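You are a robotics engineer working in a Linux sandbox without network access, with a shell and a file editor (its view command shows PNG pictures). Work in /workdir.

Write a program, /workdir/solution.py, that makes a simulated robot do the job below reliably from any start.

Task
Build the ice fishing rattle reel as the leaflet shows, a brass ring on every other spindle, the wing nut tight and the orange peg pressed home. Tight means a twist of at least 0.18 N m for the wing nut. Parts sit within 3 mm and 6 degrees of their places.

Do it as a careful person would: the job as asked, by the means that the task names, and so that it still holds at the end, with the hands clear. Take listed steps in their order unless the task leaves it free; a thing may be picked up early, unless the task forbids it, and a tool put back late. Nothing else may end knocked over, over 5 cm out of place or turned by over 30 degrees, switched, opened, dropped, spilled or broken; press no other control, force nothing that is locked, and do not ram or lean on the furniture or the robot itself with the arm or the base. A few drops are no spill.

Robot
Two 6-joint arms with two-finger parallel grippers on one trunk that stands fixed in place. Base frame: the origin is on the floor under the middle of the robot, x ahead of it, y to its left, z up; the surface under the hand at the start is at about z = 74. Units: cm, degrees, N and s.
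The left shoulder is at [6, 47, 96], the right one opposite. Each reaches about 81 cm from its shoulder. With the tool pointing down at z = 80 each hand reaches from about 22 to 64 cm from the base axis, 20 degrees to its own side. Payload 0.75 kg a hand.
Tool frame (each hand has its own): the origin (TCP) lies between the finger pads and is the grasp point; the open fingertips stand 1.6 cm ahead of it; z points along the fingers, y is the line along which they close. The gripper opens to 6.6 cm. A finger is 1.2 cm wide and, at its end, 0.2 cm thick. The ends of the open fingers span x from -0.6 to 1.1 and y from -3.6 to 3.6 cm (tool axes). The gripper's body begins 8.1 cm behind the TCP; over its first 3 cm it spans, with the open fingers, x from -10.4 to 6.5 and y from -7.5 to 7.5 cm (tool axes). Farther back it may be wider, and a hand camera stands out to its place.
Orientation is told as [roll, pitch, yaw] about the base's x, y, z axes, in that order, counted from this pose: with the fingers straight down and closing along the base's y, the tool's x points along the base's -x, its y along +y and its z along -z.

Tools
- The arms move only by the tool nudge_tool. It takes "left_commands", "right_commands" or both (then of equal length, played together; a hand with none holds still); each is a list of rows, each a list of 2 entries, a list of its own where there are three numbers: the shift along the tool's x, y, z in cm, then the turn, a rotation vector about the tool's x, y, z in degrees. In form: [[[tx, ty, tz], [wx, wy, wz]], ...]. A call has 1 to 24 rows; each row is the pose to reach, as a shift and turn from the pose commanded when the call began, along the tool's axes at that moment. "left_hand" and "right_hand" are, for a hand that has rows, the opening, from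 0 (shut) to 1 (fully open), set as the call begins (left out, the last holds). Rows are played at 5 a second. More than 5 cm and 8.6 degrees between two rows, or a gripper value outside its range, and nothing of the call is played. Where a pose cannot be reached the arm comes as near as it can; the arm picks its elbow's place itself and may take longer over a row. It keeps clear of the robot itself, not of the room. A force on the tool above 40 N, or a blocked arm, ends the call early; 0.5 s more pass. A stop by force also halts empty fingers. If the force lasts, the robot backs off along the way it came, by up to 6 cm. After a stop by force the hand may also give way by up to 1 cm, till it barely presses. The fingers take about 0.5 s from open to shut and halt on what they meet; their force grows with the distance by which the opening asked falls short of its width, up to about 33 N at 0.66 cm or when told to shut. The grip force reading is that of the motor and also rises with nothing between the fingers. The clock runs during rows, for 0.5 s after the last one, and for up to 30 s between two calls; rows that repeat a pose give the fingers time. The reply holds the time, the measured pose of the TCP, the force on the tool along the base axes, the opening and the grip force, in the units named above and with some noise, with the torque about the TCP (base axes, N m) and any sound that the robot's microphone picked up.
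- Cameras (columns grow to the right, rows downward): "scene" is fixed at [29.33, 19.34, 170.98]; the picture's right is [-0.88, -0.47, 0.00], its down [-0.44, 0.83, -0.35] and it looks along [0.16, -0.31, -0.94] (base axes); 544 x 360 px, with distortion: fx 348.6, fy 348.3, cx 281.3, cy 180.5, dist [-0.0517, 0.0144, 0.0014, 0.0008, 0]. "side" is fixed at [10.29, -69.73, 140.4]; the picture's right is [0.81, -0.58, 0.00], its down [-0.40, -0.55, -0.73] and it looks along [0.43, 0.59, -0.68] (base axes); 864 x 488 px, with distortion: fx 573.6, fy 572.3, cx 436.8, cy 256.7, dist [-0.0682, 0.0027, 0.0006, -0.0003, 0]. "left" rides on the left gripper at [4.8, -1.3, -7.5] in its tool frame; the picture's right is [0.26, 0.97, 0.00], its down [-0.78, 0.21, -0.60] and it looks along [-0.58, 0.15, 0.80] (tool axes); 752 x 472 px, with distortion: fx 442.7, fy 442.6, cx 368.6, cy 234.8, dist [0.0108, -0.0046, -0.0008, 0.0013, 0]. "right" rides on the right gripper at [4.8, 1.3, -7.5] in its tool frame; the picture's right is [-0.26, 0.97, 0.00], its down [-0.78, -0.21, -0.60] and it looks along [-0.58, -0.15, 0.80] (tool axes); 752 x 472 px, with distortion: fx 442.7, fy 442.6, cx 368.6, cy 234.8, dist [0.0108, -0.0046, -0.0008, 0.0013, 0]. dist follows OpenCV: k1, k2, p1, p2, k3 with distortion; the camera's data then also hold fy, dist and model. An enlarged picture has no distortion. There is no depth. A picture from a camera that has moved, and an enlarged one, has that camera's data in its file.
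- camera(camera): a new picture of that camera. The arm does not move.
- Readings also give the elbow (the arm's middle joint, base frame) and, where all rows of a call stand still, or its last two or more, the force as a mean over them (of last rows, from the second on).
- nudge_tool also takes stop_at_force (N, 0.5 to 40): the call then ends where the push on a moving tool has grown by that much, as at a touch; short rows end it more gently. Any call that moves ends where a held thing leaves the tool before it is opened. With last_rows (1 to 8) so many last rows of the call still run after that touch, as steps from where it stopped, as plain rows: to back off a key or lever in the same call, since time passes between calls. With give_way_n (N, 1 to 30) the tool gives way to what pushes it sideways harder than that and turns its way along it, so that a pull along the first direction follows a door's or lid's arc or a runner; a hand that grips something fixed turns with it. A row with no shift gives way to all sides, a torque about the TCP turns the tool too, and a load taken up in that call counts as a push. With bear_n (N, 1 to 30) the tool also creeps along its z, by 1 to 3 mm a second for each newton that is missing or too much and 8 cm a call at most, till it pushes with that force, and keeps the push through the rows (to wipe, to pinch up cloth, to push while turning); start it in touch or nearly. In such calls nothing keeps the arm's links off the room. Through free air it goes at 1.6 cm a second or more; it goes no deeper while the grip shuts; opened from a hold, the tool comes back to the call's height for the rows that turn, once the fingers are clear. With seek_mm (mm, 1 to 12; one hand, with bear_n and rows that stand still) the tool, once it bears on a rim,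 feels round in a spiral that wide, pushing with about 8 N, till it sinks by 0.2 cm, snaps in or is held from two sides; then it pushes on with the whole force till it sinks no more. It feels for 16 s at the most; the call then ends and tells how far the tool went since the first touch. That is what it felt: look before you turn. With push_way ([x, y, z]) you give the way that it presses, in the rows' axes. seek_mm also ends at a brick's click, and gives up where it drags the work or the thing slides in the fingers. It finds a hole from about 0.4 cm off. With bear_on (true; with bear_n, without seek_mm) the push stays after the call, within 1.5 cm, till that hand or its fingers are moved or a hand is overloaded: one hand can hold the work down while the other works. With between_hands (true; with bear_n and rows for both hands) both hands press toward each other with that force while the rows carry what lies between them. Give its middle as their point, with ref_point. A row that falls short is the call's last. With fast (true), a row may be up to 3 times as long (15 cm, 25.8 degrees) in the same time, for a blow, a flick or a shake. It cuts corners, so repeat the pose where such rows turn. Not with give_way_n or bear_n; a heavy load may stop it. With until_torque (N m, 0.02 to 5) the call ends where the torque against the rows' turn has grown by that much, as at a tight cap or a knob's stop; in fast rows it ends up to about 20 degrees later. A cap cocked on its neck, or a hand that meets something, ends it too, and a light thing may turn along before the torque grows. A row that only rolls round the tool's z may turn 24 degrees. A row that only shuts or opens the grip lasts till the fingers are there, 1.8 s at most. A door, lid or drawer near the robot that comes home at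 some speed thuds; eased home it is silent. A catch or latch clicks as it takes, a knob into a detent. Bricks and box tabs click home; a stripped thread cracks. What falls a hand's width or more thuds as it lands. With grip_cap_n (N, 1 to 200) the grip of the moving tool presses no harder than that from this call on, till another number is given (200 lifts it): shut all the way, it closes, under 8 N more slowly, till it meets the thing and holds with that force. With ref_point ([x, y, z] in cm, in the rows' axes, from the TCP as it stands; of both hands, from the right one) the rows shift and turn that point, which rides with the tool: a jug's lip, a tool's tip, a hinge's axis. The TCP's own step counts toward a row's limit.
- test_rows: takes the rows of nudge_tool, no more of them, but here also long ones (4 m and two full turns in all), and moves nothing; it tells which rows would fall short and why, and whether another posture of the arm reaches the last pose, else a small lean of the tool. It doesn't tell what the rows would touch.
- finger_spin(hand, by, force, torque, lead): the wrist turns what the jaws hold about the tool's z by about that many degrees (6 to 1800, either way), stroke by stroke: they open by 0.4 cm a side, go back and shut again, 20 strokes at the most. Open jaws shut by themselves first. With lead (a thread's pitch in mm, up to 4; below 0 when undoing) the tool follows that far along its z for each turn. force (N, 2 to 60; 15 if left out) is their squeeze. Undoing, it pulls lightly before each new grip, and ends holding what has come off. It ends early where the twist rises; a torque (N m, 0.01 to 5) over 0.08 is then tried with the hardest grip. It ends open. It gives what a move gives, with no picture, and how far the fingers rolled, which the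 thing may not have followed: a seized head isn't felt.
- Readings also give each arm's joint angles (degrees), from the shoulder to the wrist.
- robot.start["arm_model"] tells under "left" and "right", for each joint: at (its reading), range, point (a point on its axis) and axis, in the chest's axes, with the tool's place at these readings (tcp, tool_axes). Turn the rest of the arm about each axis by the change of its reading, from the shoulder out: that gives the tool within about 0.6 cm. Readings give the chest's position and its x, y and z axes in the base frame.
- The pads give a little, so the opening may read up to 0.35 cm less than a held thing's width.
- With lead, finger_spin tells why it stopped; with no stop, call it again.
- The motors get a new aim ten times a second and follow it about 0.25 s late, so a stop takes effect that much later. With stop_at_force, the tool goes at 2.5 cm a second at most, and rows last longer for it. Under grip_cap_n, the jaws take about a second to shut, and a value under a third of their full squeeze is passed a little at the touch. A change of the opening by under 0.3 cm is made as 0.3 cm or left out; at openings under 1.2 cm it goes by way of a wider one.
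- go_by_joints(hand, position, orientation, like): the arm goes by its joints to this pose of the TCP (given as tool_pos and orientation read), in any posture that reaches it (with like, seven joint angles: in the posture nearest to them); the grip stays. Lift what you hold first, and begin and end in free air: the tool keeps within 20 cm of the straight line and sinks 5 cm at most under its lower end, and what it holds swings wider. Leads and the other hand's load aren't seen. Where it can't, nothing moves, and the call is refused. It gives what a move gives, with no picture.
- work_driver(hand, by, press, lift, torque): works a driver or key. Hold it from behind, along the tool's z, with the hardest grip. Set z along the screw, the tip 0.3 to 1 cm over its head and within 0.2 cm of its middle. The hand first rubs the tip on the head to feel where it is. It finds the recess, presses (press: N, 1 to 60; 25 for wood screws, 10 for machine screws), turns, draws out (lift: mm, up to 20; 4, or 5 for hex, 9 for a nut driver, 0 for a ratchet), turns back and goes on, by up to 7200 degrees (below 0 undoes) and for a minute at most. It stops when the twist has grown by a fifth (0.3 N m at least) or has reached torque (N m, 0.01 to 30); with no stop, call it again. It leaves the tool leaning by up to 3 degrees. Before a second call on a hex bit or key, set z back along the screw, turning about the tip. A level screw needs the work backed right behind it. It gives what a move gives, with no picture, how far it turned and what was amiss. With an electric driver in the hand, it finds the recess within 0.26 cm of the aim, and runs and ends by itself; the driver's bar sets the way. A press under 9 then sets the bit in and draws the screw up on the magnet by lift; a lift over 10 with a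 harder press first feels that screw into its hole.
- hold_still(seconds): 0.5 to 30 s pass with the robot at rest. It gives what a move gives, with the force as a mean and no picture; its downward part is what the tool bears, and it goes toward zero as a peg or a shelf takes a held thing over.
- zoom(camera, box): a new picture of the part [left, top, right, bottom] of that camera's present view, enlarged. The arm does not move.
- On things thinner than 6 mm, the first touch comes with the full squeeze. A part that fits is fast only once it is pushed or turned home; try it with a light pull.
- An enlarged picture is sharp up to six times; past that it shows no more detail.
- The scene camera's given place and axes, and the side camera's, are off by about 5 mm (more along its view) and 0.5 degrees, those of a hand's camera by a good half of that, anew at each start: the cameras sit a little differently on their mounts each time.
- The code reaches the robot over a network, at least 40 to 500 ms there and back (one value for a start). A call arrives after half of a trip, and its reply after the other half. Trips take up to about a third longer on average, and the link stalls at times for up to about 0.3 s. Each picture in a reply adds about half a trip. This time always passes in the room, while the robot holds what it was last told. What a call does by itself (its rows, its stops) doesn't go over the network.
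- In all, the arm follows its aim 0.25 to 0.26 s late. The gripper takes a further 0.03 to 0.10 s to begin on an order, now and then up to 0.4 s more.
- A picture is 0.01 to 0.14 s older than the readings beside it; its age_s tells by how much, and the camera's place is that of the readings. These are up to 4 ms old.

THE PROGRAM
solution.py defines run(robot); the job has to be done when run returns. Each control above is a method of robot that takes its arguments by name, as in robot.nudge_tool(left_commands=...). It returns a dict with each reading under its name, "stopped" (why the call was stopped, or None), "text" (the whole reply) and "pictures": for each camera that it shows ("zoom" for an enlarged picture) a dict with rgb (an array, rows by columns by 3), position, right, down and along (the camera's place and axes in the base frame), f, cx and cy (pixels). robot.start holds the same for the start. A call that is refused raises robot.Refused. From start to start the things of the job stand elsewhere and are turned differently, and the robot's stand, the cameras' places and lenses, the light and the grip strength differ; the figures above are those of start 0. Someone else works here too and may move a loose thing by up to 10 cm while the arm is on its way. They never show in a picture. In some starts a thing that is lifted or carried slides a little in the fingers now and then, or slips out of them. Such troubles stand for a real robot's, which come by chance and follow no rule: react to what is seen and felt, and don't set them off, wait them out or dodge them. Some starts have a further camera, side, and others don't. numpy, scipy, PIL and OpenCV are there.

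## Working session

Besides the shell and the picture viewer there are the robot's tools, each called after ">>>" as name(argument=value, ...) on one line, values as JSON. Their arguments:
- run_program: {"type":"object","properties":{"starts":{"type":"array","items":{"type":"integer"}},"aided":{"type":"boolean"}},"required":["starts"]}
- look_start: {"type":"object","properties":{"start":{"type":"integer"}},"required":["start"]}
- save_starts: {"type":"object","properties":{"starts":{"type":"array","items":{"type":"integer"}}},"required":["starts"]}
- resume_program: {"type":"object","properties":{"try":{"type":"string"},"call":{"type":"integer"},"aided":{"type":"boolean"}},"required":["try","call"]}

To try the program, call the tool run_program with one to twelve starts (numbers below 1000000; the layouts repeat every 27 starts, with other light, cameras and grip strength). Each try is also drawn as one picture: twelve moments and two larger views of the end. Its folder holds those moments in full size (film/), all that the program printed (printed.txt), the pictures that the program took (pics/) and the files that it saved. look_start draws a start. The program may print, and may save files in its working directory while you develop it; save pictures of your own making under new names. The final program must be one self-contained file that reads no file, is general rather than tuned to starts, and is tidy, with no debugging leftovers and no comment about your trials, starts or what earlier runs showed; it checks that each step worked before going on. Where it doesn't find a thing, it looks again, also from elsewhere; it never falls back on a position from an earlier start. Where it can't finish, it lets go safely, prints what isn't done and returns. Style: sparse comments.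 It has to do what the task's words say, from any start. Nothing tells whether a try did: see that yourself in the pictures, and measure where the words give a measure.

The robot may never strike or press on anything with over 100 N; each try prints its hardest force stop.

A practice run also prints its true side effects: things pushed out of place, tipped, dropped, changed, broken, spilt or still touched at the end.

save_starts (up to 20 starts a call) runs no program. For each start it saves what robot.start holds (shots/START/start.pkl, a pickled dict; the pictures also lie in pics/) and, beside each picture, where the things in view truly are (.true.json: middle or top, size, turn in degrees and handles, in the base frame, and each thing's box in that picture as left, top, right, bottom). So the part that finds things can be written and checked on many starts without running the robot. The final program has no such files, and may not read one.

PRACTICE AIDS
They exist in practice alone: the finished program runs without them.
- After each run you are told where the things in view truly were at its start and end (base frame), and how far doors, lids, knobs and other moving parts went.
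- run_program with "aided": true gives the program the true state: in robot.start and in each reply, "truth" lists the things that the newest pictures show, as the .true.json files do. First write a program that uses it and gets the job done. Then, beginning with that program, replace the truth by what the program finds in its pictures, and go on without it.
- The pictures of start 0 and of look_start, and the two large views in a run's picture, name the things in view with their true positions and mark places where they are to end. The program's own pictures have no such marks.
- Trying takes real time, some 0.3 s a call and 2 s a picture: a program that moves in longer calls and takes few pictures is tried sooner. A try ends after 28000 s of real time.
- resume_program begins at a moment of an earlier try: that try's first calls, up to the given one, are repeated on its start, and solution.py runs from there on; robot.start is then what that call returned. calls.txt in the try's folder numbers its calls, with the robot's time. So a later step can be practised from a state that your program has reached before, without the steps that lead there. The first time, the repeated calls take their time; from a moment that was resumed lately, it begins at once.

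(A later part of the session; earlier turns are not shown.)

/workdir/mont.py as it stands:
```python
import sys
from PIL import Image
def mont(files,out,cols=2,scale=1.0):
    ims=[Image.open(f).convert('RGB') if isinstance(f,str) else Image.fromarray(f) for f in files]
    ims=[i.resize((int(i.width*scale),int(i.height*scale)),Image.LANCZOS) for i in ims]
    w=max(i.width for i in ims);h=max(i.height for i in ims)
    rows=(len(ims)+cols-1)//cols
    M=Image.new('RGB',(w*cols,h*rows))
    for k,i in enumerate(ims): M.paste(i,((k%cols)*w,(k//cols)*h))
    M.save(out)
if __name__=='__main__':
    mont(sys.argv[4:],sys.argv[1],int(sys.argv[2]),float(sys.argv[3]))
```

```bash
cd /workdir && cat src/60_plan.py src/70_moves.py
```

```text
# ---------------------------------------------------------------- choosing grasps

FLOOR = TABLE + 14.5
SPINS = 24
TILTS = np.array([0, 10, 20, 28, 35, 42, -10, -20]) * DEG
HOUSING_CORNERS = np.vstack([block.corners for block in HOUSING])


class Obstacles:
    """The things near a place, as points that the gripper has to stay clear of."""

    def __init__(self, bench, place, but=()):
        skins = [apply(t.at(), t.shape.skin) for t in bench.things if t not in but]
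        skins = [P[np.linalg.norm((P - place)[:, :2], axis=1) < 22] for P in skins]
        skins = [P for P in skins if len(P)] + [np.zeros((1, 3))]
        self.points, self.starts = np.vstack(skins), np.cumsum([0] + [len(P) for P in skins[:-1]])
        self.leaflet = bench.leaflet

    def cost(self, T, width):
        P = apply(inv(T), self.points)
        P[:, 1] = np.abs(P[:, 1])
        body = np.min([block.distance(P) for block in HOUSING], axis=0)
        P[:, 1] -= width / 2
        fingers = np.minimum(FINGER.distance(P), KNUCKLE.distance(P))
        corners = apply(T, HOUSING_CORNERS)
        body = np.r_[np.minimum.reduceat(body, self.starts), corners[:, 2].min() - TABLE]
        fingers = np.minimum.reduceat(fingers, self.starts)
        if self.leaflet:
            tips = apply(T, np.vstack([apply(S, shape.corners) for shape, S in jaws(width)]))
            body = np.r_[body, self.leaflet.gap(T, HOUSING)]
            fingers = np.r_[fingers, self.leaflet.gap(T, jaws(width)) - .3]
        if body.min() < .5 or fingers.min() < .08:
            return np.inf
        return (np.maximum(2 - body, 0) ** 2).sum() + 6 * (np.maximum(.7 - fingers, 0) ** 2).sum()


def strain(arm, *poses):
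    """A cost for the postures of these poses; infinite where the arm cannot take them well."""
    Q = [arm.joints(T) for T in poses]
    least = min(margin(q) for q in Q)
    if least < 0:
        return np.inf
    return 3 * max(1 - least / (14 * DEG), 0) ** 2 + .25 * Q[0][3] ** 2 + .1 * Q[0][5] ** 2


def grasp(kind, spin, tilt, grip=None):
    """The tool's pose in a part's frame, with the fingertips on the part's axis."""
    R = facing(spin * 2 * np.pi / SPINS, tilt)
    height = (kind.grip if grip is None else grip) + .5 * abs(np.sin(tilt))
    return pose(height * UP - R @ FINGERTIP, R)


def backed(T, distance):
    return T @ pose((0, 0, -distance))


def aloft(T, hang=0.):
    return shifted(T, max(FLOOR + hang - apply(T, FINGERTIP)[2], 0) * UP)


def stand_off(thing):
    return 9. if thing.name in ('disc', 'reel arm') else 5.


def pick_cost(arm, thing, G, around):
    T, width = thing.at() @ G, thing.kind.width + 1.4
    view = backed(T, stand_off(thing))
    cost = strain(arm, T, view, aloft(view), aloft(T, thing.kind.grip))
    for step in (T, backed(T, 2.5), view, shifted(T, 2.5 * UP), shifted(T, 6 * UP)):
        cost += around.cost(step, width) * (1 if step is T else .2) if cost < np.inf else 0
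    return cost


def put_cost(arm, thing, T, entry, drops, around):
    """Gives the cost of letting the thing go from the tool's pose T, and from how high that is best done."""
    width, best = thing.kind.width + .9, (np.inf, 0)
    cost = strain(arm, T, aloft(shifted(T, (entry + 3) * UP), thing.kind.grip))
    if cost < np.inf:
        heights = np.r_[drops, spaced(drops[-1], max(entry, drops[-1]) + 2, 2)[1:]]
        costs = np.array([around.cost(shifted(T, h * UP), width) for h in heights])
        best = min((cost + costs[k:].max() + .35 * h, h) for k, h in enumerate(drops))
    return best


def plan(bench, thing, goal, entry, drops, period=0., spins=range(SPINS), tilts=TILTS, arms=None):
    """The best arm, grasp, turn about the goal's axis and height of release; None if there is no way."""
    here, there = Obstacles(bench, thing.place(), [thing]), Obstacles(bench, goal[:3, 3], [thing])
    every, best = max(1, round(period * SPINS / (2 * np.pi))), (np.inf, None)
    for arm, tilt in itertools.product(arms or bench.arms, tilts):
        extra = 2 * (tilt - 15 * DEG) ** 2 + (0 if arm is bench.busy else .3)
        picks = {k: extra + pick_cost(arm, thing, grasp(thing.kind, k, tilt), here) for k in spins}
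        if min(picks.values()) >= best[0]:
            continue
        for j in range(SPINS):
            k = min((k for k in picks if (k - j) % every == 0), key=picks.get, default=None)
            if k is not None and picks[k] < best[0]:
                cost, drop = put_cost(arm, thing, goal @ grasp(thing.kind, j, tilt), entry, drops, there)
                if picks[k] + cost < best[0]:
                    best = picks[k] + cost, (arm, grasp(thing.kind, k, tilt), (j - k) * 2 * np.pi / SPINS, drop)
                    TRACE('plan', thing, arm, tilt, k, j, drop, picks[k], cost)
    TRACE('planned', thing, best[0])
    return best[1]


# ---------------------------------------------------------------- picking and placing

class Worker(Bench):
    def travel(self, arm, goal, **options):
        hang = arm.load.kind.grip + .5 if arm.load else 0
        here = arm.at()
        up, over = aloft(here, hang), aloft(goal, hang)
        if np.linalg.norm((here - goal)[:2, 3]) < 1:
            return arm.glide(goal, 2.5, **options)
        path = arm.line(here, up, 2.5) + arm.arc(arm.joints(up), arm.joints(over), FLOOR + hang)
        return arm.follow(path + arm.line(over, goal, 2.5), **options)

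    def park(self, arm):
        self.travel(arm, pose([27, 52 * arm.sign, 102], facing(20 * DEG * arm.sign, 0)))

    def use(self, arm):
        if self.busy not in (None, arm):
            self.park(self.busy)
        self.busy = arm

    def inspect(self, arm, target, distance, things, turn=0., tilt=10 * DEG):
        around = Obstacles(self, target)
        radial = bearing(target - arm.shoulder)
        views = [(viewpoint(target, radial + turn + a, t, distance), .5 * a * a + 3 * (t - tilt) ** 2)
                 for a in np.arange(-3, 4) * 20 * DEG for t in TILTS]
        views = [(T, cost + strain(arm, T, aloft(T))) for T, cost in views]
        T, cost = min(((T, cost + around.cost(T, FULL_OPENING)) for T, cost in views if cost < np.inf),
                      key=lambda v: v[1], default=(None, np.inf))
        if cost == np.inf:
            return [False] * len(things)
        self.travel(arm, T, **({} if arm.load else {'opening': FULL_OPENING}))
        return self.see(arm, *things)

    def pick(self, arm, thing, G):
        self.use(arm)
        wide = thing.kind.width + 1.4
        self.travel(arm, backed(thing.at() @ G, stand_off(thing)), opening=FULL_OPENING if thing.name == 'disc' else wide)
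        if not self.see(arm, thing)[0]:
            raise Trouble(f'the {thing.name} is not where it was')
        T = thing.at() @ G
        arm.follow(arm.line(arm.at(), backed(T, 2), 1.5) + arm.line(backed(T, 2), T, .5), opening=wide, free=False)
        held = inv(arm.at()) @ thing.at()
        arm.grip(0)
        TRACE('note', '  gripped', thing.name, arm.width, offset(inv(G), held)[:3])
        if abs(arm.width - thing.kind.width + .15) > .4:
            raise Trouble(f'the fingers did not close on the {thing.name}')
        held[1, 3] -= apply(held, thing.kind.grip * UP)[1]
        thing.put(arm, held, spread(.15, .12, 3, 3 if thing.period else 0))
        arm.load = thing
        arm.glide(shifted(arm.at(), 1.6 * UP), .5, free=False)

    def lower(self, arm, seat, height, step, bias=0., **options):
        """Brings the held part to a height over its seat; gives where its foot then is, from that point."""
        goal = seat.at() @ at_height(height)
        arm.glide(shifted(goal, bias) @ inv(arm.load.local()), step, **options)
        miss = arm.load.place() - goal[:3, 3]
        TRACE('note', f'  lower {height:.2f}', miss)
        return miss

    def enter(self, arm, seat, entry, depth):
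        """Starts the held part into or onto its seat; pressing down pushes outward, so it aims a little inward."""
        bias, inward = np.zeros(3), -heading(bearing(seat.place() - arm.shoulder))
        for attempt in range(3):
            miss = self.lower(arm, seat, entry + .5, .5, bias) * [1, 1, 0]
            bias -= .4 * miss
            if np.linalg.norm(miss) < .2:
                if self.lower(arm, seat, entry - depth, .3, bias + .04 * (1 + attempt) * inward, free=False)[2] < .38:
                    return True
            self.lower(arm, seat, entry + 1.6, .6, free=False)
        return False

    def place(self, arm, seat, entry, drop, marks):
        part = arm.load
        for attempt in range(3):
            view = seat.at() @ at_height(entry + 2.5) @ inv(part.local())
            if part.name == 'disc':
                view = shifted(view, 10 * unit(view[:3, 0] * [1, 1, 0]))
            self.travel(arm, view)
            part.loosen(spread(.1, .1, 2, 1 if part.period else 0))
            found = self.see(arm, part, *marks)
            if not found[0]:
                raise Trouble(f'the {part.name} is not in the hand')
            if part.name == 'disc':
                self.lower(arm, seat, entry + 2.5, 2)
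            if self.enter(arm, seat, entry, min(entry + .05, .85)):
                break
            self.jostle()
        else:
            raise Trouble(f'the {part.name} did not go on')
        if entry - drop > 1:
            if entry - drop > 2.5:
                self.lower(arm, seat, drop + 1.4, .8, free=False)
            self.lower(arm, seat, drop, .4, free=False)
        self.release(arm)
        part.put(seat.parent, seat.local(), spread(.04, .1, 1, 2 if part.period else 0))
        self.jostle()

    def jostle(self):
        """Whatever touches the reel may shift it and turn its cage."""
        self.base.loosen(spread(.15, 0, 0, 1))
        if self.cage:
            self.cage.loosen(spread(0, 0, .1, 2))

    def release(self, arm):
        arm.grip(arm.load.kind.width + .9, rows=2)
        arm.load = None
```

```bash
cd /workdir && cat dev.py exp_1to9.py exp.py mk.sh lib.py
```

```text
# ---- dev hooks
import pickle, time, os, sys, json, glob
np.set_printoptions(precision=2, suppress=True, linewidth=200)
LOG = {'move': [], 'seen': [], 'n': 0, 'verbose': 1, 'save': 1}
def draw(pic, shape, T, im=None, cover=None, col=(0, 255, 255)):
    im = pic.rgb.copy() if im is None else im
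    P, D = pic.outline(shape, T, cover or Group())
    for u, v in np.round(pic.pixel(apply(T, P))).astype(int): im[v:v + 2, u:u + 2] = col
    return im
def TRACE(kind, *a, **k):
    if kind == 'move':
        arm, q0, path, aim, way, free, stopped = a
        LOG['move'].append(dict(side=arm.side, t=arm.reply['t'], q0=q0, goal=path[-1], n=len(path), aim=aim, way=way, free=free, q=arm.q, trim=arm.trim.copy()))
        if stopped: print('   STOPPED', stopped)
        if LOG['verbose'] > 1.5: print('   move', arm.side, arm.reply['t'], len(path), 'short', (path[-1] - arm.q) / DEG, 'miss', apply(arm.at(path[-1]), FINGERTIP) - apply(arm.at(), FINGERTIP))
    elif kind in ('seen', 'miss'):
        thing, pic, T, cover, share, odd = a[:6]
        if not hasattr(pic, 'n'):
            LOG['n'] += 1; pic.n = LOG['n']; pic.im = pic.rgb.copy()
        if LOG['verbose'] and (kind == 'miss' or share < .7 or odd > 12 or LOG['verbose'] > 1.2): print(f'  [{pic.n}] {kind} {thing.name} share {share:.2f} odd {odd:.1f}', *([a[6][:3], a[6][3:] / DEG] if kind == 'seen' else []))
        if LOG['save']:
            draw(pic, thing.shape, T, pic.im, cover, (0, 255, 255) if kind == 'seen' else (255, 0, 0))
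            cv2.putText(pic.im, str(pic.n), (5, 22), 0, .7, (255, 255, 0), 2)
            cv2.imwrite(f'{LOG.get("dir", ".")}/see{pic.n:03d}.jpg', pic.im[..., ::-1], [cv2.IMWRITE_JPEG_QUALITY, 85])
        if kind == 'seen' and isinstance(k['camera'].parent, Arm):
            arm = k['camera'].parent
            LOG['seen'].append(dict(n=pic.n, side=arm.side, q=arm.q, name=thing.name, slot=thing.slots[0], T=T, info=k['info'], held=thing.parent is arm, mount=arm.mount, miss=a[6], share=share, odd=odd))
    elif kind == 'cand':
        if LOG['verbose'] > 2: print('     cand', a[0].name, a[4:], a[2][:3, 3])
    elif kind == 'plan':
        LOG['plan'] = f'{a[1].side} tilt {a[2] / DEG:.0f} k {a[3]} j {a[4]} drop {a[5]} costs {a[6]:.2f} {a[7]:.2f}'
    elif kind == 'planned':
        print('PLAN', a[0].name, a[0].place(), LOG.pop('plan', None))
    elif kind == 'note':
        print(*a)
def truth(n):
    names = {}
    for f in glob.glob(f'/workdir/shots/{n}/pics/*.true.json'):
        for t in json.load(open(f))['things']: names[(t['name'], tuple(t['centre']))] = t
    return list(names.values())
def from_truth(b, n):
    out = {}
    for t in truth(n):
        c = np.array(t['centre']); a = t['yaw'] * DEG; nm = t['name'].split()[1]
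        z = {'spindle': 75.3, 'washer': 76, 'collar': 76}.get(nm, 74)
        if nm == 'arm': c = c - 5.85 * heading(a); nm = 'reel arm'
        out.setdefault(nm, []).append(b.add(nm, None, upright(c[0], c[1], z, a), spread(.4, .02, .1, 2 if KINDS[nm].period else 0)))
    T = out['spindle'][0].at(); T[:3, 3] = np.mean([s.place() for s in out['spindle']], 0) - 1.3 * UP
    b.add('rack', None, T, spread(.3, .02, .1, 1))
    b.add('tray', None, shifted(out['washer'][0].at(), -2 * UP), spread(.3, .02, .1, 1))
    return out
class Counting:
    def __init__(s, robot, n=0): s.r, s.start, s.Refused, s.n = robot, robot.start, robot.Refused, n
    def __getattr__(s, name):
        f = getattr(s.r, name)
        def g(**k):
            s.n += 1
            return f(**k)
        return g
def checkpoint(obj, robot, name):
    class P(pickle.Pickler):
        def persistent_id(s, o):
            if o is robot: return ('robot', 0)
            if isinstance(o, type) and globals().get(o.__name__) is o: return ('g', o.__name__)
            if isinstance(o, Kind) and o.name in KINDS: return ('kind', o.name)
            if isinstance(o, (Lathe, Block, Group)):
                for k, v in globals().items():
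                    if v is o: return ('g', k)
    with open(f'ck_{name}.pkl', 'wb') as f: P(f).dump((robot.n, LOG['n'], obj))
    print('CK', name, robot.n)
def restore(path, robot):
    class U(pickle.Unpickler):
        def persistent_load(s, p): return robot if p[0] == 'robot' else globals()[p[1]] if p[0] == 'g' else KINDS[p[1]]
    robot.n, LOG['n'], obj = U(open(path, 'rb')).load()
    return obj
def run(robot):
    try: job(Counting(robot))
    except Trouble as e: print('TROUBLE',e)
    finally: pickle.dump(LOG,open('log.pkl','wb'))
def mount(b,part,host,T,entry,drops,marks,period=0.):
    t0=time.process_time()
    arm,G,turn,drop=plan(b,part,host.at()@T,entry,drops,period)
    print('  plan time',round(time.process_time()-t0,1))
    seat=Seat(host,T@pose(R=rz(turn)))
    b.use(arm)
    b.pick(arm,part,G)
    b.place(arm,seat,entry,drop,marks)
    print('  check',b.inspect(arm,seat.place(),22,[*marks,part],tilt=20*DEG),offset(seat.at(),part.at())[:3])
def job(robot):
    b=Worker(robot);L,R=b.arms;b.cage=None
    for a in b.arms: b.find_fingers(a,a.first)
    th=from_truth(b,0)
    th['nut']=[b.add('wing nut',None,upright(36,-6.8,74,6*DEG),spread(.4,.02,.1,5))]
    base=b.base=th['reel arm'][0]
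    b.park(L)
    for arm in (R,L):
        b.use(arm)
        for turn,tilt in((.8,0),(-.8,25)): b.inspect(arm,apply(base.at(),[4,0,4]),28,[base],turn,tilt*DEG)
    goal=upright(46,-6.5,74,-88*DEG)
    arm,G,turn,drop=plan(b,base,goal,0,[0],2*np.pi,spins=[0,12,2,22,10,14])
    b.pick(arm,base,G)
    arm.glide(shifted(arm.at(),3*UP),.7);base.loosen(spread(.3,.3,4,2));b.see(arm,base);print("droop",base.at()[:3,2])
    arm.follow(arm.arc(arm.q,arm.joints(shifted(goal,4.6*UP)@G),apply(arm.at(),FINGERTIP)[2]))
    arm.glide(goal@G,.5,free=False)
    b.release(arm);base.put(None,goal,spread(.5,.02,.1,5))
    b.inspect(arm,apply(base.at(),[4,0,4]),28,[base])
    mount(b,th['spacer'][0],base,at_height(2),11,[0,1,2,3],[base])
    disc=th['disc'][0]
    mount(b,disc,base,at_height(3.2),9.8,[.1,.6,1.2],[base],np.pi/3);b.cage=disc
    mount(b,th['sleeve'][0],base,at_height(5.6),7.4,[.1,1,2],[base,disc])
    checkpoint((b,th),robot,'a')
    for k,s in enumerate(th['spindle']):
        mount(b,s,disc,pose(HOLES[k]+.1*UP),.9,[0],[base,disc])
    checkpoint((b,th),robot,'b')
    for k,r in enumerate(th['ring']):
        mount(b,r,disc,pose(HOLES[2*k]+UP),4.6,[.3,1,2,3],[disc,th['spindle'][2*k]])
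    checkpoint((b,th),robot,'c')
    d2=th['disc'][1]
    mount(b,d2,disc,at_height(5.6),4.2,[0],[base,disc],np.pi/3)
    checkpoint((b,th),robot,'d')
    mount(b,th['washer'][0],base,at_height(11.2),1.8,[.5],[base,d2])
    mount(b,th['collar'][0],base,at_height(11.6),1.4,[.5],[base,d2])
    b.park(b.busy)
    checkpoint((b,th),robot,'e')
def run(robot):
    try: job(Counting(robot))
    except Trouble as e: print('TROUBLE',e)
    finally: pickle.dump(LOG,open('log.pkl','wb'))
def job(robot):
    b,th=restore('/workdir/runs/019_start0/ck_e.pkl',robot);L,R=b.arms;base=b.base
    nut=th['nut'][0];d2=th['disc'][1]
    b.use(L)
    b.inspect(L,nut.place(),20,[nut])
    goal=upright(36,26,74,-30*DEG)
    a,G,turn,drop=plan(b,nut,goal,0,[0],np.pi,spins=[23,0,1,11,12,13])
    b.pick(a,nut,G);goal=goal@pose(R=rz(turn))
    b.travel(a,goal@at_height(2)@inv(nut.local()));a.glide(goal@inv(nut.local()),.5,free=False)
    b.release(a);nut.put(None,goal,spread(.3,.02,.1,5));b.use(L)
    G=min((shifted(grasp(nut.kind,k,0),-.15*heading(k*np.pi/12)) for k in (0,12)),key=lambda G:abs(L.joints(nut.at()@G)[5]))
    b.pick(L,nut,G);L.glide(aloft(L.at(),3),2)
    Rm=facing(np.pi,25*DEG);H=pose([14.5,0,.6]-Rm@FINGERTIP,Rm)
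    b.travel(R,backed(base.at()@H,6),opening=6.6);b.see(R,base,d2)
    R.glide(base.at()@H,.8,free=False);R.grip(0);print('w',R.width)
    for k in range(2):
        R.take(robot.hold_still(seconds=3));print('w',R.width)
    held=inv(R.at())@base.at()
    goal=upright(43,6,74.05,-89*DEG)
    R.glide(goal@inv(held),1,free=False);print('w',R.width,'dragged',offset(goal,R.at()@held))
    base.put(None,upright(*(R.at()@held)[:2,3],74,yaw_of(R.at()@held)),spread(.6,.05,.5,3));was=base.at();b.see(R,base,d2);print('slid',offset(was,base.at()))
    seat=Seat(base,at_height(12.1))
    q6=L.joints(seat.at()@G)[5]
    seat=Seat(base,pose(12.1*UP,rz(q6+120*DEG)))
    b.travel(L,seat.at()@at_height(3.4)@inv(nut.local()))
    print('q',L.q/DEG,R.q/DEG)
    nut.loosen(spread(.1,.1,2,2));b.jostle();b.see(L,nut,base,d2)
    print('in hand',nut.local()[:3,3],nut.local()[:3,2])
    checkpoint((b,th,seat),robot,'f')
    b.lower(L,seat,1.4,.5)
    b.lower(L,seat,.6,.3,free=False)
    def state(tag):
        r=L.reply;R.take(r);lag=(backward(shifted(L.aim,-L.shoulder))[5]-L.q[5])/DEG if L.aim is not None else 99
        print(tag,'q6 %.0f lag %.1f'%(L.q[5]/DEG,lag),'w',L.width,R.width,'tip',apply(inv(base.at()),apply(L.at(),[0,0,1.6])),'Mz',r['left_ft_torque'][2],r['right_ft_torque'][2],'Ryaw',r['right_orientation'][2],(r['stopped'] or '')[:60],[l for l in r['text'].split('\n') if 'sound' in l or 'heard' in l])
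    state('down')
    for k in range(3):
        L.roll(80*DEG,10*DEG,until_torque=.15);state('turn')
    nut.put(base,inv(base.at())@nut.at(),spread(.1,.2,2,20));L.load=None
    L.roll(-180*DEG,23*DEG,opening=5.2,wait=3)
    for k in range(18):
        if k%3==0:
            b.jostle();nut.loosen(spread(.02,.15,1,15));b.see(L,base,nut)
            print('  nut',nut.local()[:3,3],'wings',round(wrap(yaw_of(nut.at())-bearing(L.at()[:3,0]),np.pi)/DEG),'base',base.place(),round(yaw_of(base.at())/DEG,1))
            T=L.at();p=apply(base.at(),nut.local()[2,3]*UP)
            L.glide(pose(p+1.75*UP,facing(bearing(-T[:3,0]),0)),.3)
        stop=L.roll(180*DEG,10*DEG,opening=0,wait=4,until_torque=.15);state('turn')
        if stop: break
        L.roll(-180*DEG,23*DEG,opening=5.2,wait=3)
    checkpoint((b,th,seat),robot,'g')
    L.picture()
#!/bin/bash
cd /workdir; cat src/[0-9]*.py dev.py ${1:-exp.py} > solution.py; python -m py_compile solution.py && echo ok
import glob,os,pickle,sys
sys.path.insert(0,'/workdir')
for _f in sorted(glob.glob('/workdir/src/[0-9]*.py'))+['/workdir/dev.py']: exec(compile(open(_f).read(),_f,'exec'))
from mont import mont
LOG['dir']='/workdir/v/see';os.makedirs(LOG['dir'],exist_ok=True)
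def rect(pic,T,xr,yr,z=0,S=40,grid=1,plane='xy',gamma=1):
    a,b=np.meshgrid(np.arange(xr[0],xr[1],1/S),np.arange(yr[1],yr[0],-1/S))
    P=np.stack([a,b,a*0+z] if plane=='xy' else [a,a*0+z,b] if plane=='xz' else [a*0+z,a,b],-1)
    im=sample(pic.rgb,pic.pixel(apply(T,P)));im=(255*(im/255.)**gamma).astype('u1')
    for x in np.arange(np.ceil(xr[0]/grid)*grid,xr[1],grid):
        for y in np.arange(np.ceil(yr[0]/grid)*grid,yr[1],grid):
            cv2.circle(im,(int(round((x-xr[0])*S)),int(round((yr[1]-y)*S))),3 if abs(x)+abs(y)<1e-6 else 1,(0,255,255) if abs(x*y)>1e-6 else (255,0,255),-1)
    return im
class Fake:
    def __init__(s,start): s.start=start
def mkpic(s):
    T=s['T'];return Picture(dict(rgb=s['rgb'],f=s['f'][0],fy=s['f'][1],cx=s['centre'][0],cy=s['centre'][1],position=T[:3,3],right=T[:3,0],down=T[:3,1],along=T[:3,2]))
```

View /workdir/start0/pics/000_scene.png

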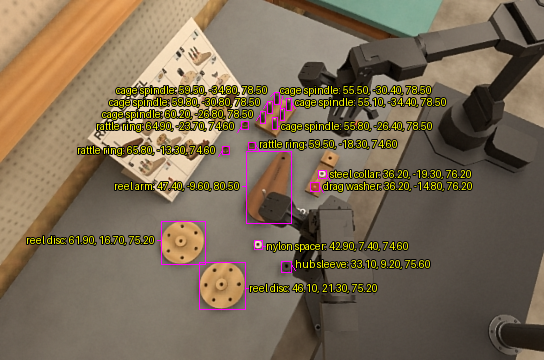

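View /workdir/v/lay.png

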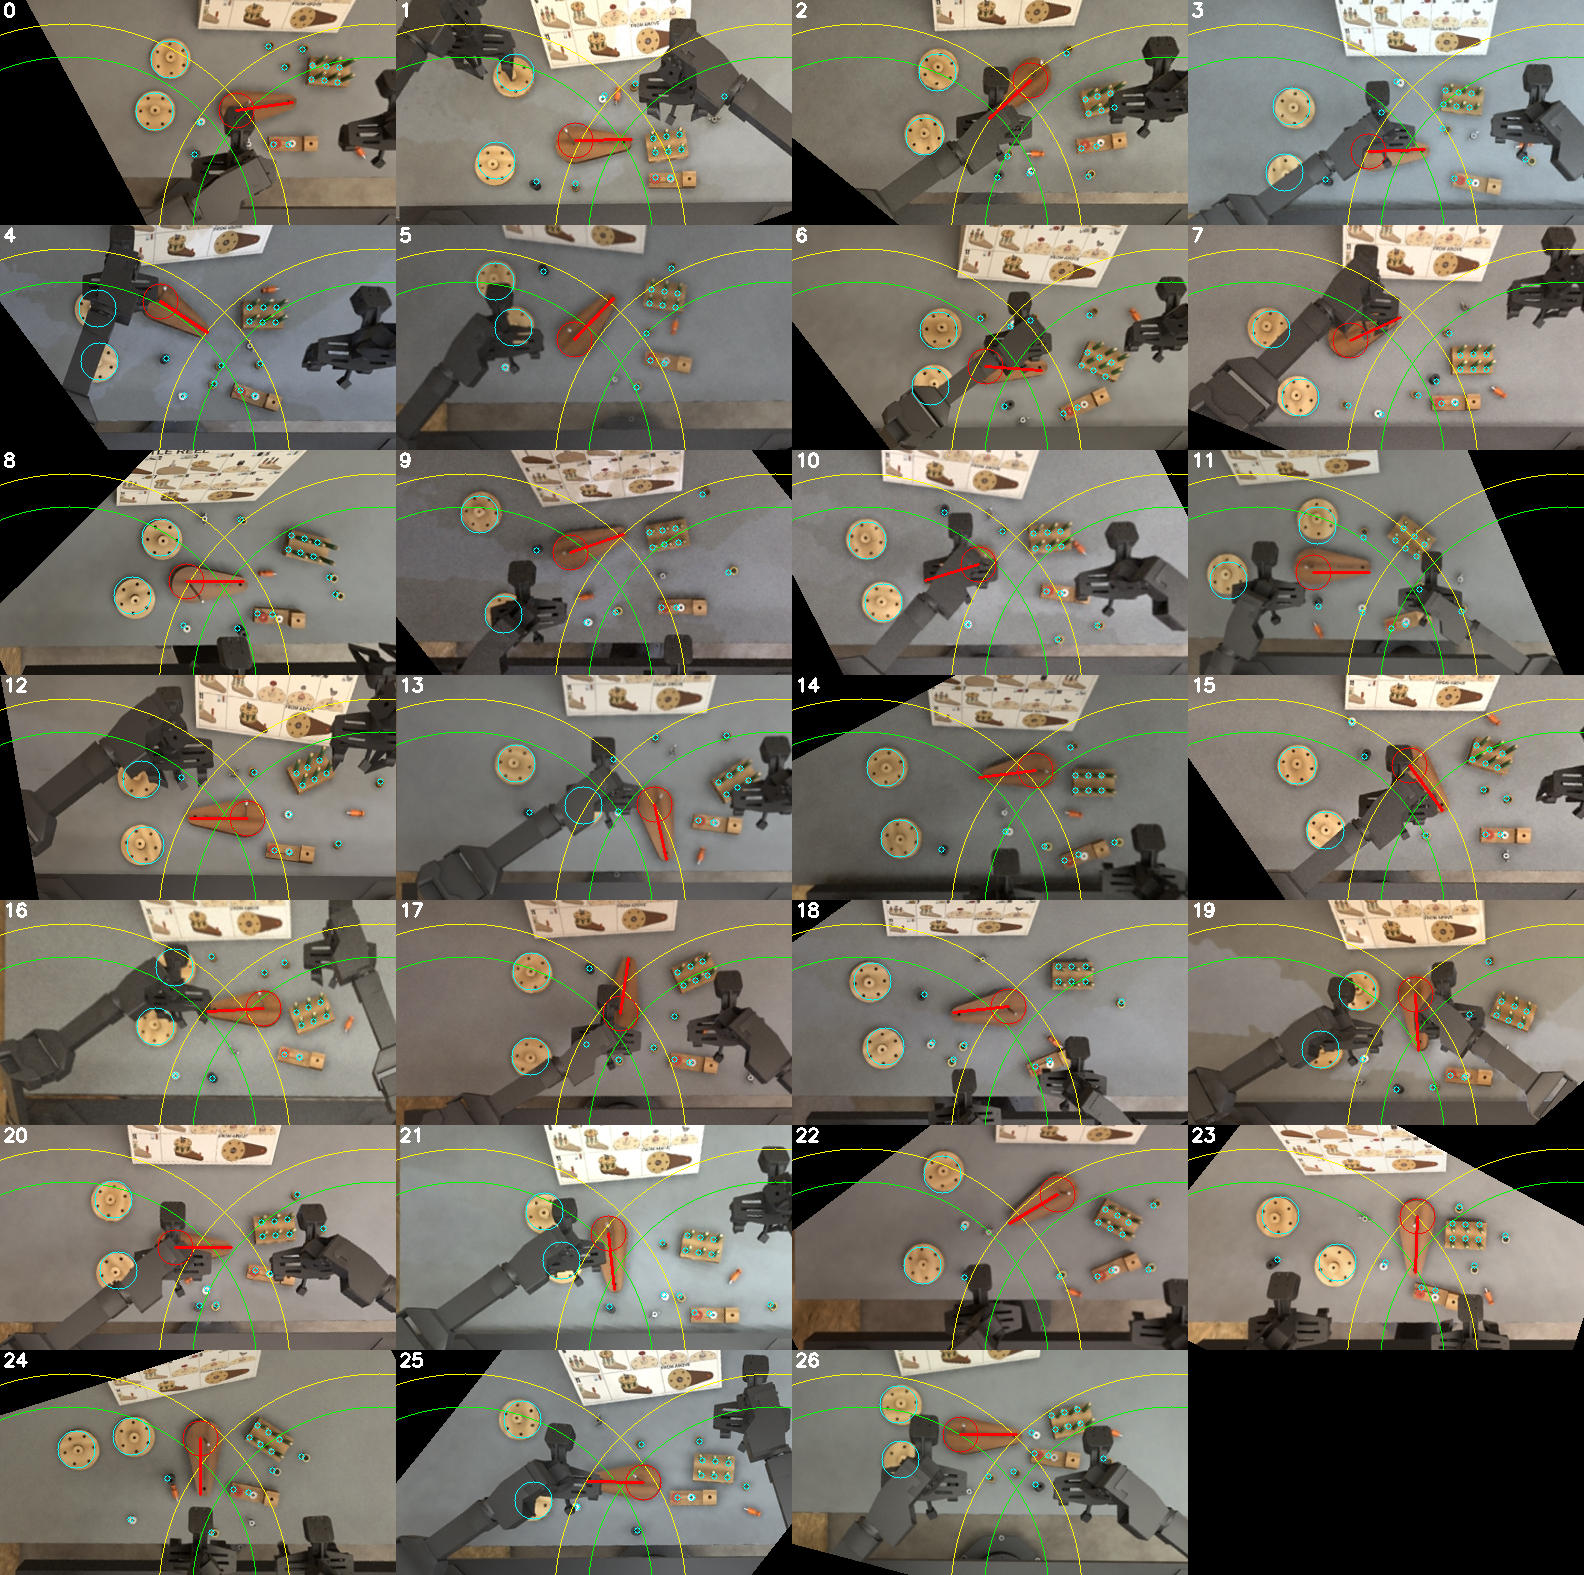

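```bash
cd /workdir && ls runs runs/022_start0 runs/022_start0/pics | head -80; cat runs/022_start0/printed.txt | head -60; cat runs/021_start0/printed.txt | head -60
```

```text
runs:
003_start0
004_start0
005_start0
006_start0
007_start0
008_start0
009_start27
009_start28
009_start29
009_start30
009_start31
009_start32
009_start33
009_start34
009_start35
009_start36
009_start37
009_start38
010_start0
010_start27
010_start28
010_start29
010_start30
010_start31
011_start27
012_start0
013_start27
013_start28
013_start29
014_start27
015_start0
015_start27
016_start27
017_start27
017_start54
018_start0
019_start0
020_start0
021_start0
022_start0

runs/022_start0:
calls.txt
ck_f.pkl
ck_g.pkl
film
film.png
log.pkl
pics
printed.txt
see056.jpg
see057.jpg
see058.jpg
see059.jpg
see060.jpg
see061.jpg
see062.jpg
see063.jpg
see064.jpg
see065.jpg
see066.jpg
see067.jpg
solution.py

runs/022_start0/pics:
301_zoom.json
301_zoom.png
304_zoom.json
304_zoom.png
314_zoom.json
314_zoom.png
320_right.json
320_right.png
327_right.json
327_right.png
330_zoom.json
330_zoom.png
337_zoom.json
337_zoom.png
PLAN wing nut [35.74 -6.7  74.  ] left tilt -20 k 11 j 23 drop 0 costs 2.54 0.00
  [57] seen wing nut share 0.75 odd 19.0 [-0.26 -0.26  0.01] [ 0.11 -0.14  0.02]
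  gripped wing nut 1.54 [ 0.12  0.16 -0.01]
  gripped wing nut 1.62 [-0.09  0.01  0.1 ]
   STOPPED stopped in row 7 (left hand): the held thing left the tool; the commanded pose is now the measured one
w 4.79
w 4.79
w 4.79
w 4.76 dragged [ 1.44  1.54 -0.49  0.   -0.01 -0.03]
  [60] miss disc share 0.00 odd 0.0
slid [-0.19  1.06 -0.02  0.   -0.   -0.05]
q [ -46.18   54.49   30.62   -1.48   93.24 -119.7 ] [ 36.67  43.81  86.42  30.19  37.23 -73.36]
  [61] miss wing nut share 0.00 odd 0.0
in hand [ 0.03 -0.    1.65] [ 0.  0. -1.]
CK f 284
  lower 1.40 [ 0.15 -0.08  0.31]
  lower 0.60 [ 0.14 -0.02  0.31]
down q6 -121 lag -0.1 w 0.0 4.76 tip [-0.02  0.14 13.05] Mz -0.01 -0.11 Ryaw 88.2  []
turn q6 -41 lag 0.3 w 0.0 4.76 tip [-0.11 -0.06 13.56] Mz -0.01 -0.03 Ryaw 88.2  []
turn q6 39 lag 0.2 w 0.0 4.76 tip [-0.24 -0.03 13.3 ] Mz 0.01 -0.05 Ryaw 88.3  []
turn q6 119 lag 0.4 w 0.0 4.76 tip [-0.22  0.15 13.37] Mz -0.01 -0.06 Ryaw 88.3  []
  [62] miss reel arm share 0.00 odd 0.0
  [62] miss wing nut share 0.00 odd 0.0
  nut [-0.23  0.17 13.32] wings 1 base [45.6   4.8  74.01] -92.9
turn q6 119 lag 0.3 w 0.0 4.76 tip [-0.18  0.32 13.05] Mz 0.0 -0.04 Ryaw 88.3  []
turn q6 119 lag 0.2 w 0.0 4.76 tip [-0.23  0.31 13.44] Mz 0.0 0.03 Ryaw 88.3  []
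turn q6 119 lag 0.4 w 0.0 4.73 tip [-0.26  0.33 13.55] Mz -0.01 0.02 Ryaw 88.2  []
  [63] miss reel arm share 0.00 odd 0.0
  [63] miss wing nut share 0.00 odd 0.0
  nut [-0.23  0.17 13.32] wings 1 base [45.6   4.8  74.01] -92.9
turn q6 119 lag 0.3 w 0.0 4.73 tip [-0.3  -0.03 13.83] Mz -0.01 0.03 Ryaw 88.3  []
turn q6 119 lag 0.3 w 0.0 4.73 tip [-0.21  0.04 14.31] Mz 0.04 0.0 Ryaw 88.3  []
turn q6 119 lag 0.4 w 0.0 4.73 tip [-0.17  0.09 14.25] Mz -0.02 -0.03 Ryaw 88.3  []
  [64] miss wing nut share 0.00 odd 0.0
  nut [-0.23  0.17 13.32] wings -2 base [45.79  5.19 74.01] -95.9
turn q6 120 lag 0.6 w 0.7 4.7 tip [-0.19 -0.23 12.85] Mz 0.04 -0.16 Ryaw 87.8  []
turn q6 120 lag 0.3 w 0.7 4.7 tip [-0.36 -0.12 12.61] Mz 0.04 -0.18 Ryaw 87.8  []
turn q6 120 lag 0.5 w 0.7 4.68 tip [-0.29 -0.21 12.56] Mz 0.04 -0.24 Ryaw 87.4  []
  [65] miss reel arm share 0.00 odd 0.0
  [65] miss wing nut share 0.00 odd 0.0
  nut [-0.23  0.17 13.32] wings -2 base [45.79  5.19 74.01] -95.9
turn q6 120 lag 0.2 w 0.0 4.68 tip [-0.05  0.3  14.12] Mz 0.01 -0.21 Ryaw 88.4  []
turn q6 120 lag 0.4 w 0.0 4.68 tip [ 0.    0.31 14.61] Mz 0.0 -0.16 Ryaw 88.4  []
turn q6 120 lag 0.2 w 0.0 4.68 tip [ 0.01  0.33 14.58] Mz 0.04 -0.14 Ryaw 88.4  []
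  [66] seen reel arm share 0.64 odd 5.6 [-0.48  0.16  0.  ] [-0.02 -0.    0.03]
  [66] miss wing nut share 0.00 odd 0.0
  nut [-0.23  0.17 13.32] wings -4 base [46.01  5.64 74.01] -97.7
turn q6 121 lag 0.2 w 0.0 4.68 tip [-0.22  0.08 13.12] Mz -0.01 -0.15 Ryaw 88.4  []
turn q6 120 lag 0.7 w 0.7 4.65 tip [-0.01 -0.4  12.75] Mz 0.04 -0.09 Ryaw 87.9  []
turn q6 120 lag 0.4 w 0.7 4.56 tip [-0.16 -0.34 12.79] Mz 0.02 -0.17 Ryaw 87.5  []
  [67] miss reel arm share 0.00 odd 0.0
  [67] miss wing nut share 0.00 odd 0.0
  nut [-0.23  0.17 13.32] wings -4 base [46.01  5.64 74.01] -97.7
turn q6 120 lag 0.4 w 0.0 4.56 tip [-0.05  0.27 13.88] Mz 0.05 -0.23 Ryaw 88.2  []
turn q6 121 lag 0.2 w 0.0 4.56 tip [-0.09  0.31 14.56] Mz 0.0 -0.11 Ryaw 88.3  []
turn q6 121 lag 0.2 w 0.0 4.56 tip [-0.11  0.24 14.2 ] Mz -0.01 -0.17 Ryaw 88.3  []
CK g 338
  [56] seen wing nut share 0.82 odd 1.6 [-0.17  0.29  0.  ] [ 0.   -0.    4.73]
PLAN wing nut [35.83 -6.52 74.  ] right tilt -20 k 11 j 23 drop 0 costs 1.75 0.00
  [57] seen wing nut share 0.69 odd 5.1 [-0.12 -0.02 -0.01] [0.   0.02 0.16]
  gripped wing nut 1.54 [-0.08  0.04 -0.09]
G [0.07 0.   1.75] [-0.   -0.   -0.    0.01  0.03 -0.03  0.   -0.   -0.   -0.   -0.16  0.09  0.07 -0.03]
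  [58] seen wing nut share 0.77 odd 1.3 [-0.08  0.06  0.01] [ 0.    0.   -5.34]
  gripped wing nut 1.62 [-0.15 -0.04  0.07]
q [  45.44   50.49   38.08   -0.3    89.98 -139.87]
  [59] seen wing nut share 0.87 odd 0.2 [0.01 0.   0.06] [ 0.51  0.01 -0.04]
  [59] seen reel arm share 0.85 odd 1.8 [-0.03  0.03 -0.  ] [0.01 0.01 0.18]
  [59] seen disc share 0.84 odd 0.3 [ 0.   -0.01 -0.01] [-0.02  0.01 -0.01]
in hand [-0.08 -0.    1.63] [ 0.    0.01 -1.  ]
CK f 275
  lower 1.40 [0.11 0.02 0.07]
  lower 0.45 [0.17 0.07 0.5 ]
down t 572.4 q6 -140.1 w 1.62 tip [-0.07  0.24 13.08] Mz 0.0  []
turn t 577.1 q6 -50.5 w 1.57 tip [ 0.24 -0.01 12.9 ] Mz 0.04  []
turn t 580.2 q6 39.3 w 1.57 tip [-0.44 -0.53 12.83] Mz 0.07  []
turn t 583.2 q6 129.6 w 1.57 tip [-0.71 -0.25 12.84] Mz 0.06  []
back t 586.5 q6 -49.5 w 5.18 tip [-0.04 -0.33 12.11] Mz -0.01  []
  [60] miss reel arm share 0.00 odd 0.0
  nut [-0.65 -0.33 12.77] [ 0. -0.  1.] yaw -89.3
turn t 597.1 q6 129.3 w 0.25 tip [ 0.04  0.1  12.99] Mz 0.02  []
turn t 602.8 q6 -43.6 w 0.25 tip [-0.03  0.09 13.32] Mz -0.08 stopped in row 7 (right hand): the torque grew by the amount asked; the commanded pose is now the measured one []
CK g 288
  [61] miss reel arm share 0.00 odd 0.0
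yaw -89.33495697413197
```

```bash
cd /workdir && sed -n '/^def job/,$p' runs/021_start0/solution.py; tail -30 runs/021_start0/calls.txt | cut -c1-220
```

```text
def job(robot):
    b,th=restore('/workdir/runs/019_start0/ck_e.pkl',robot);L,R=b.arms;base=b.base;arm=R
    nut=th['nut'][0];d2=th['disc'][1]
    LOG['verbose']=1.3
    b.use(R)
    b.inspect(R,nut.place(),20,[nut])
    goal=upright(44,-36,74,20*DEG)
    a,G,turn,drop=plan(b,nut,goal,0,[0],np.pi,spins=[23,0,1,11,12,13])
    b.pick(a,nut,G);goal=goal@pose(R=rz(turn))
    b.travel(a,goal@at_height(2)@inv(nut.local()));a.glide(goal@inv(nut.local()),.5,free=False)
    b.release(a);nut.put(None,goal,spread(.3,.02,.1,5));b.use(R)
    G=min((shifted(grasp(nut.kind,k,0),-.2*heading(k*np.pi/12)) for k in (0,12)),key=lambda G:abs(R.joints(nut.at()@G)[5]))
    print('G',inv(G)[:3,3],R.belief.x[R.slots])
    b.pick(R,nut,G)
    seat=Seat(base,at_height(12.1))
    q6=R.joints(seat.at()@G)[5]
    seat=Seat(base,pose(12.1*UP,rz(q6+140*DEG)))
    b.travel(R,seat.at()@at_height(3.4)@inv(nut.local()))
    print('q',R.q/DEG)
    nut.loosen(spread(.1,.1,2,2));b.see(R,nut,base,d2)
    print('in hand',nut.local()[:3,3],nut.local()[:3,2])
    checkpoint((b,th,seat),robot,'f')
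    b.lower(R,seat,1.4,.5)
    b.lower(R,seat,.45,.3,free=False)
    def state(tag):
        r=R.reply;print(tag,'t',r['t'],'q6 %.1f'%(R.q[5]/DEG),'w',R.width,'tip',apply(inv(base.at()),apply(R.at(),[0,0,1.6])),'Mz',r['right_ft_torque'][2],r['stopped'] or '',[l for l in r['text'].split('\n') if 'sound' in l or 'heard' in l])
    state('down');R.picture()
    for k in range(3):
        R.roll(90*DEG,8*DEG,until_torque=.08);state('turn')
    R.picture()
    nut.put(base,inv(base.at())@nut.at(),spread(.1,.2,2,10));R.load=None
    R.roll(-180*DEG,23*DEG,opening=5.2,wait=3);state('back')
    for k in range(18):
        if k%3==0:
            b.jostle();nut.loosen(spread(.02,.15,1,10));LOG['verbose']=1;b.see(R,nut,base)
            print('  nut',nut.local()[:3,3],nut.local()[:3,2],'yaw',round(yaw_of(base.at())/DEG,1))
            T=R.at();p=apply(base.at(),nut.local()[2,3]*UP)
            R.glide(pose(p+1.8*UP,facing(bearing(-T[:3,0]),0)),.3)
        stop=R.roll(180*DEG,9*DEG,opening=0,wait=4,until_torque=.08);state('turn')
        if stop: break
        R.roll(-180*DEG,23*DEG,opening=5.2,wait=3)
    checkpoint((b,th,seat),robot,'g')
    b.jostle();base.loosen(spread(.3,0,0,10));b.see(R,base);print('yaw',yaw_of(base.at())/DEG)
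260 534.0 s nudge_tool
261 535.4 s nudge_tool
262 537.0 s nudge_tool
263 542.4 s nudge_tool
264 547.8 s nudge_tool
265 549.5 s nudge_tool
266 551.3 s nudge_tool
267 552.5 s nudge_tool
268 554.7 s nudge_tool
269 554.8 s zoom
270 557.2 s nudge_tool
271 558.6 s nudge_tool
272 560.2 s nudge_tool
273 565.8 s nudge_tool
274 568.0 s nudge_tool
275 568.1 s zoom
276 570.7 s nudge_tool
277 572.4 s nudge_tool
278 572.5 s camera
279 577.1 s nudge_tool
280 580.2 s nudge_tool
281 583.2 s nudge_tool
282 583.3 s camera
283 586.5 s nudge_tool
284 586.7 s zoom
285 588.8 s nudge_tool
286 597.1 s nudge_tool
287 600.3 s nudge_tool
288 602.8 s nudge_tool
289 602.9 s zoom
```

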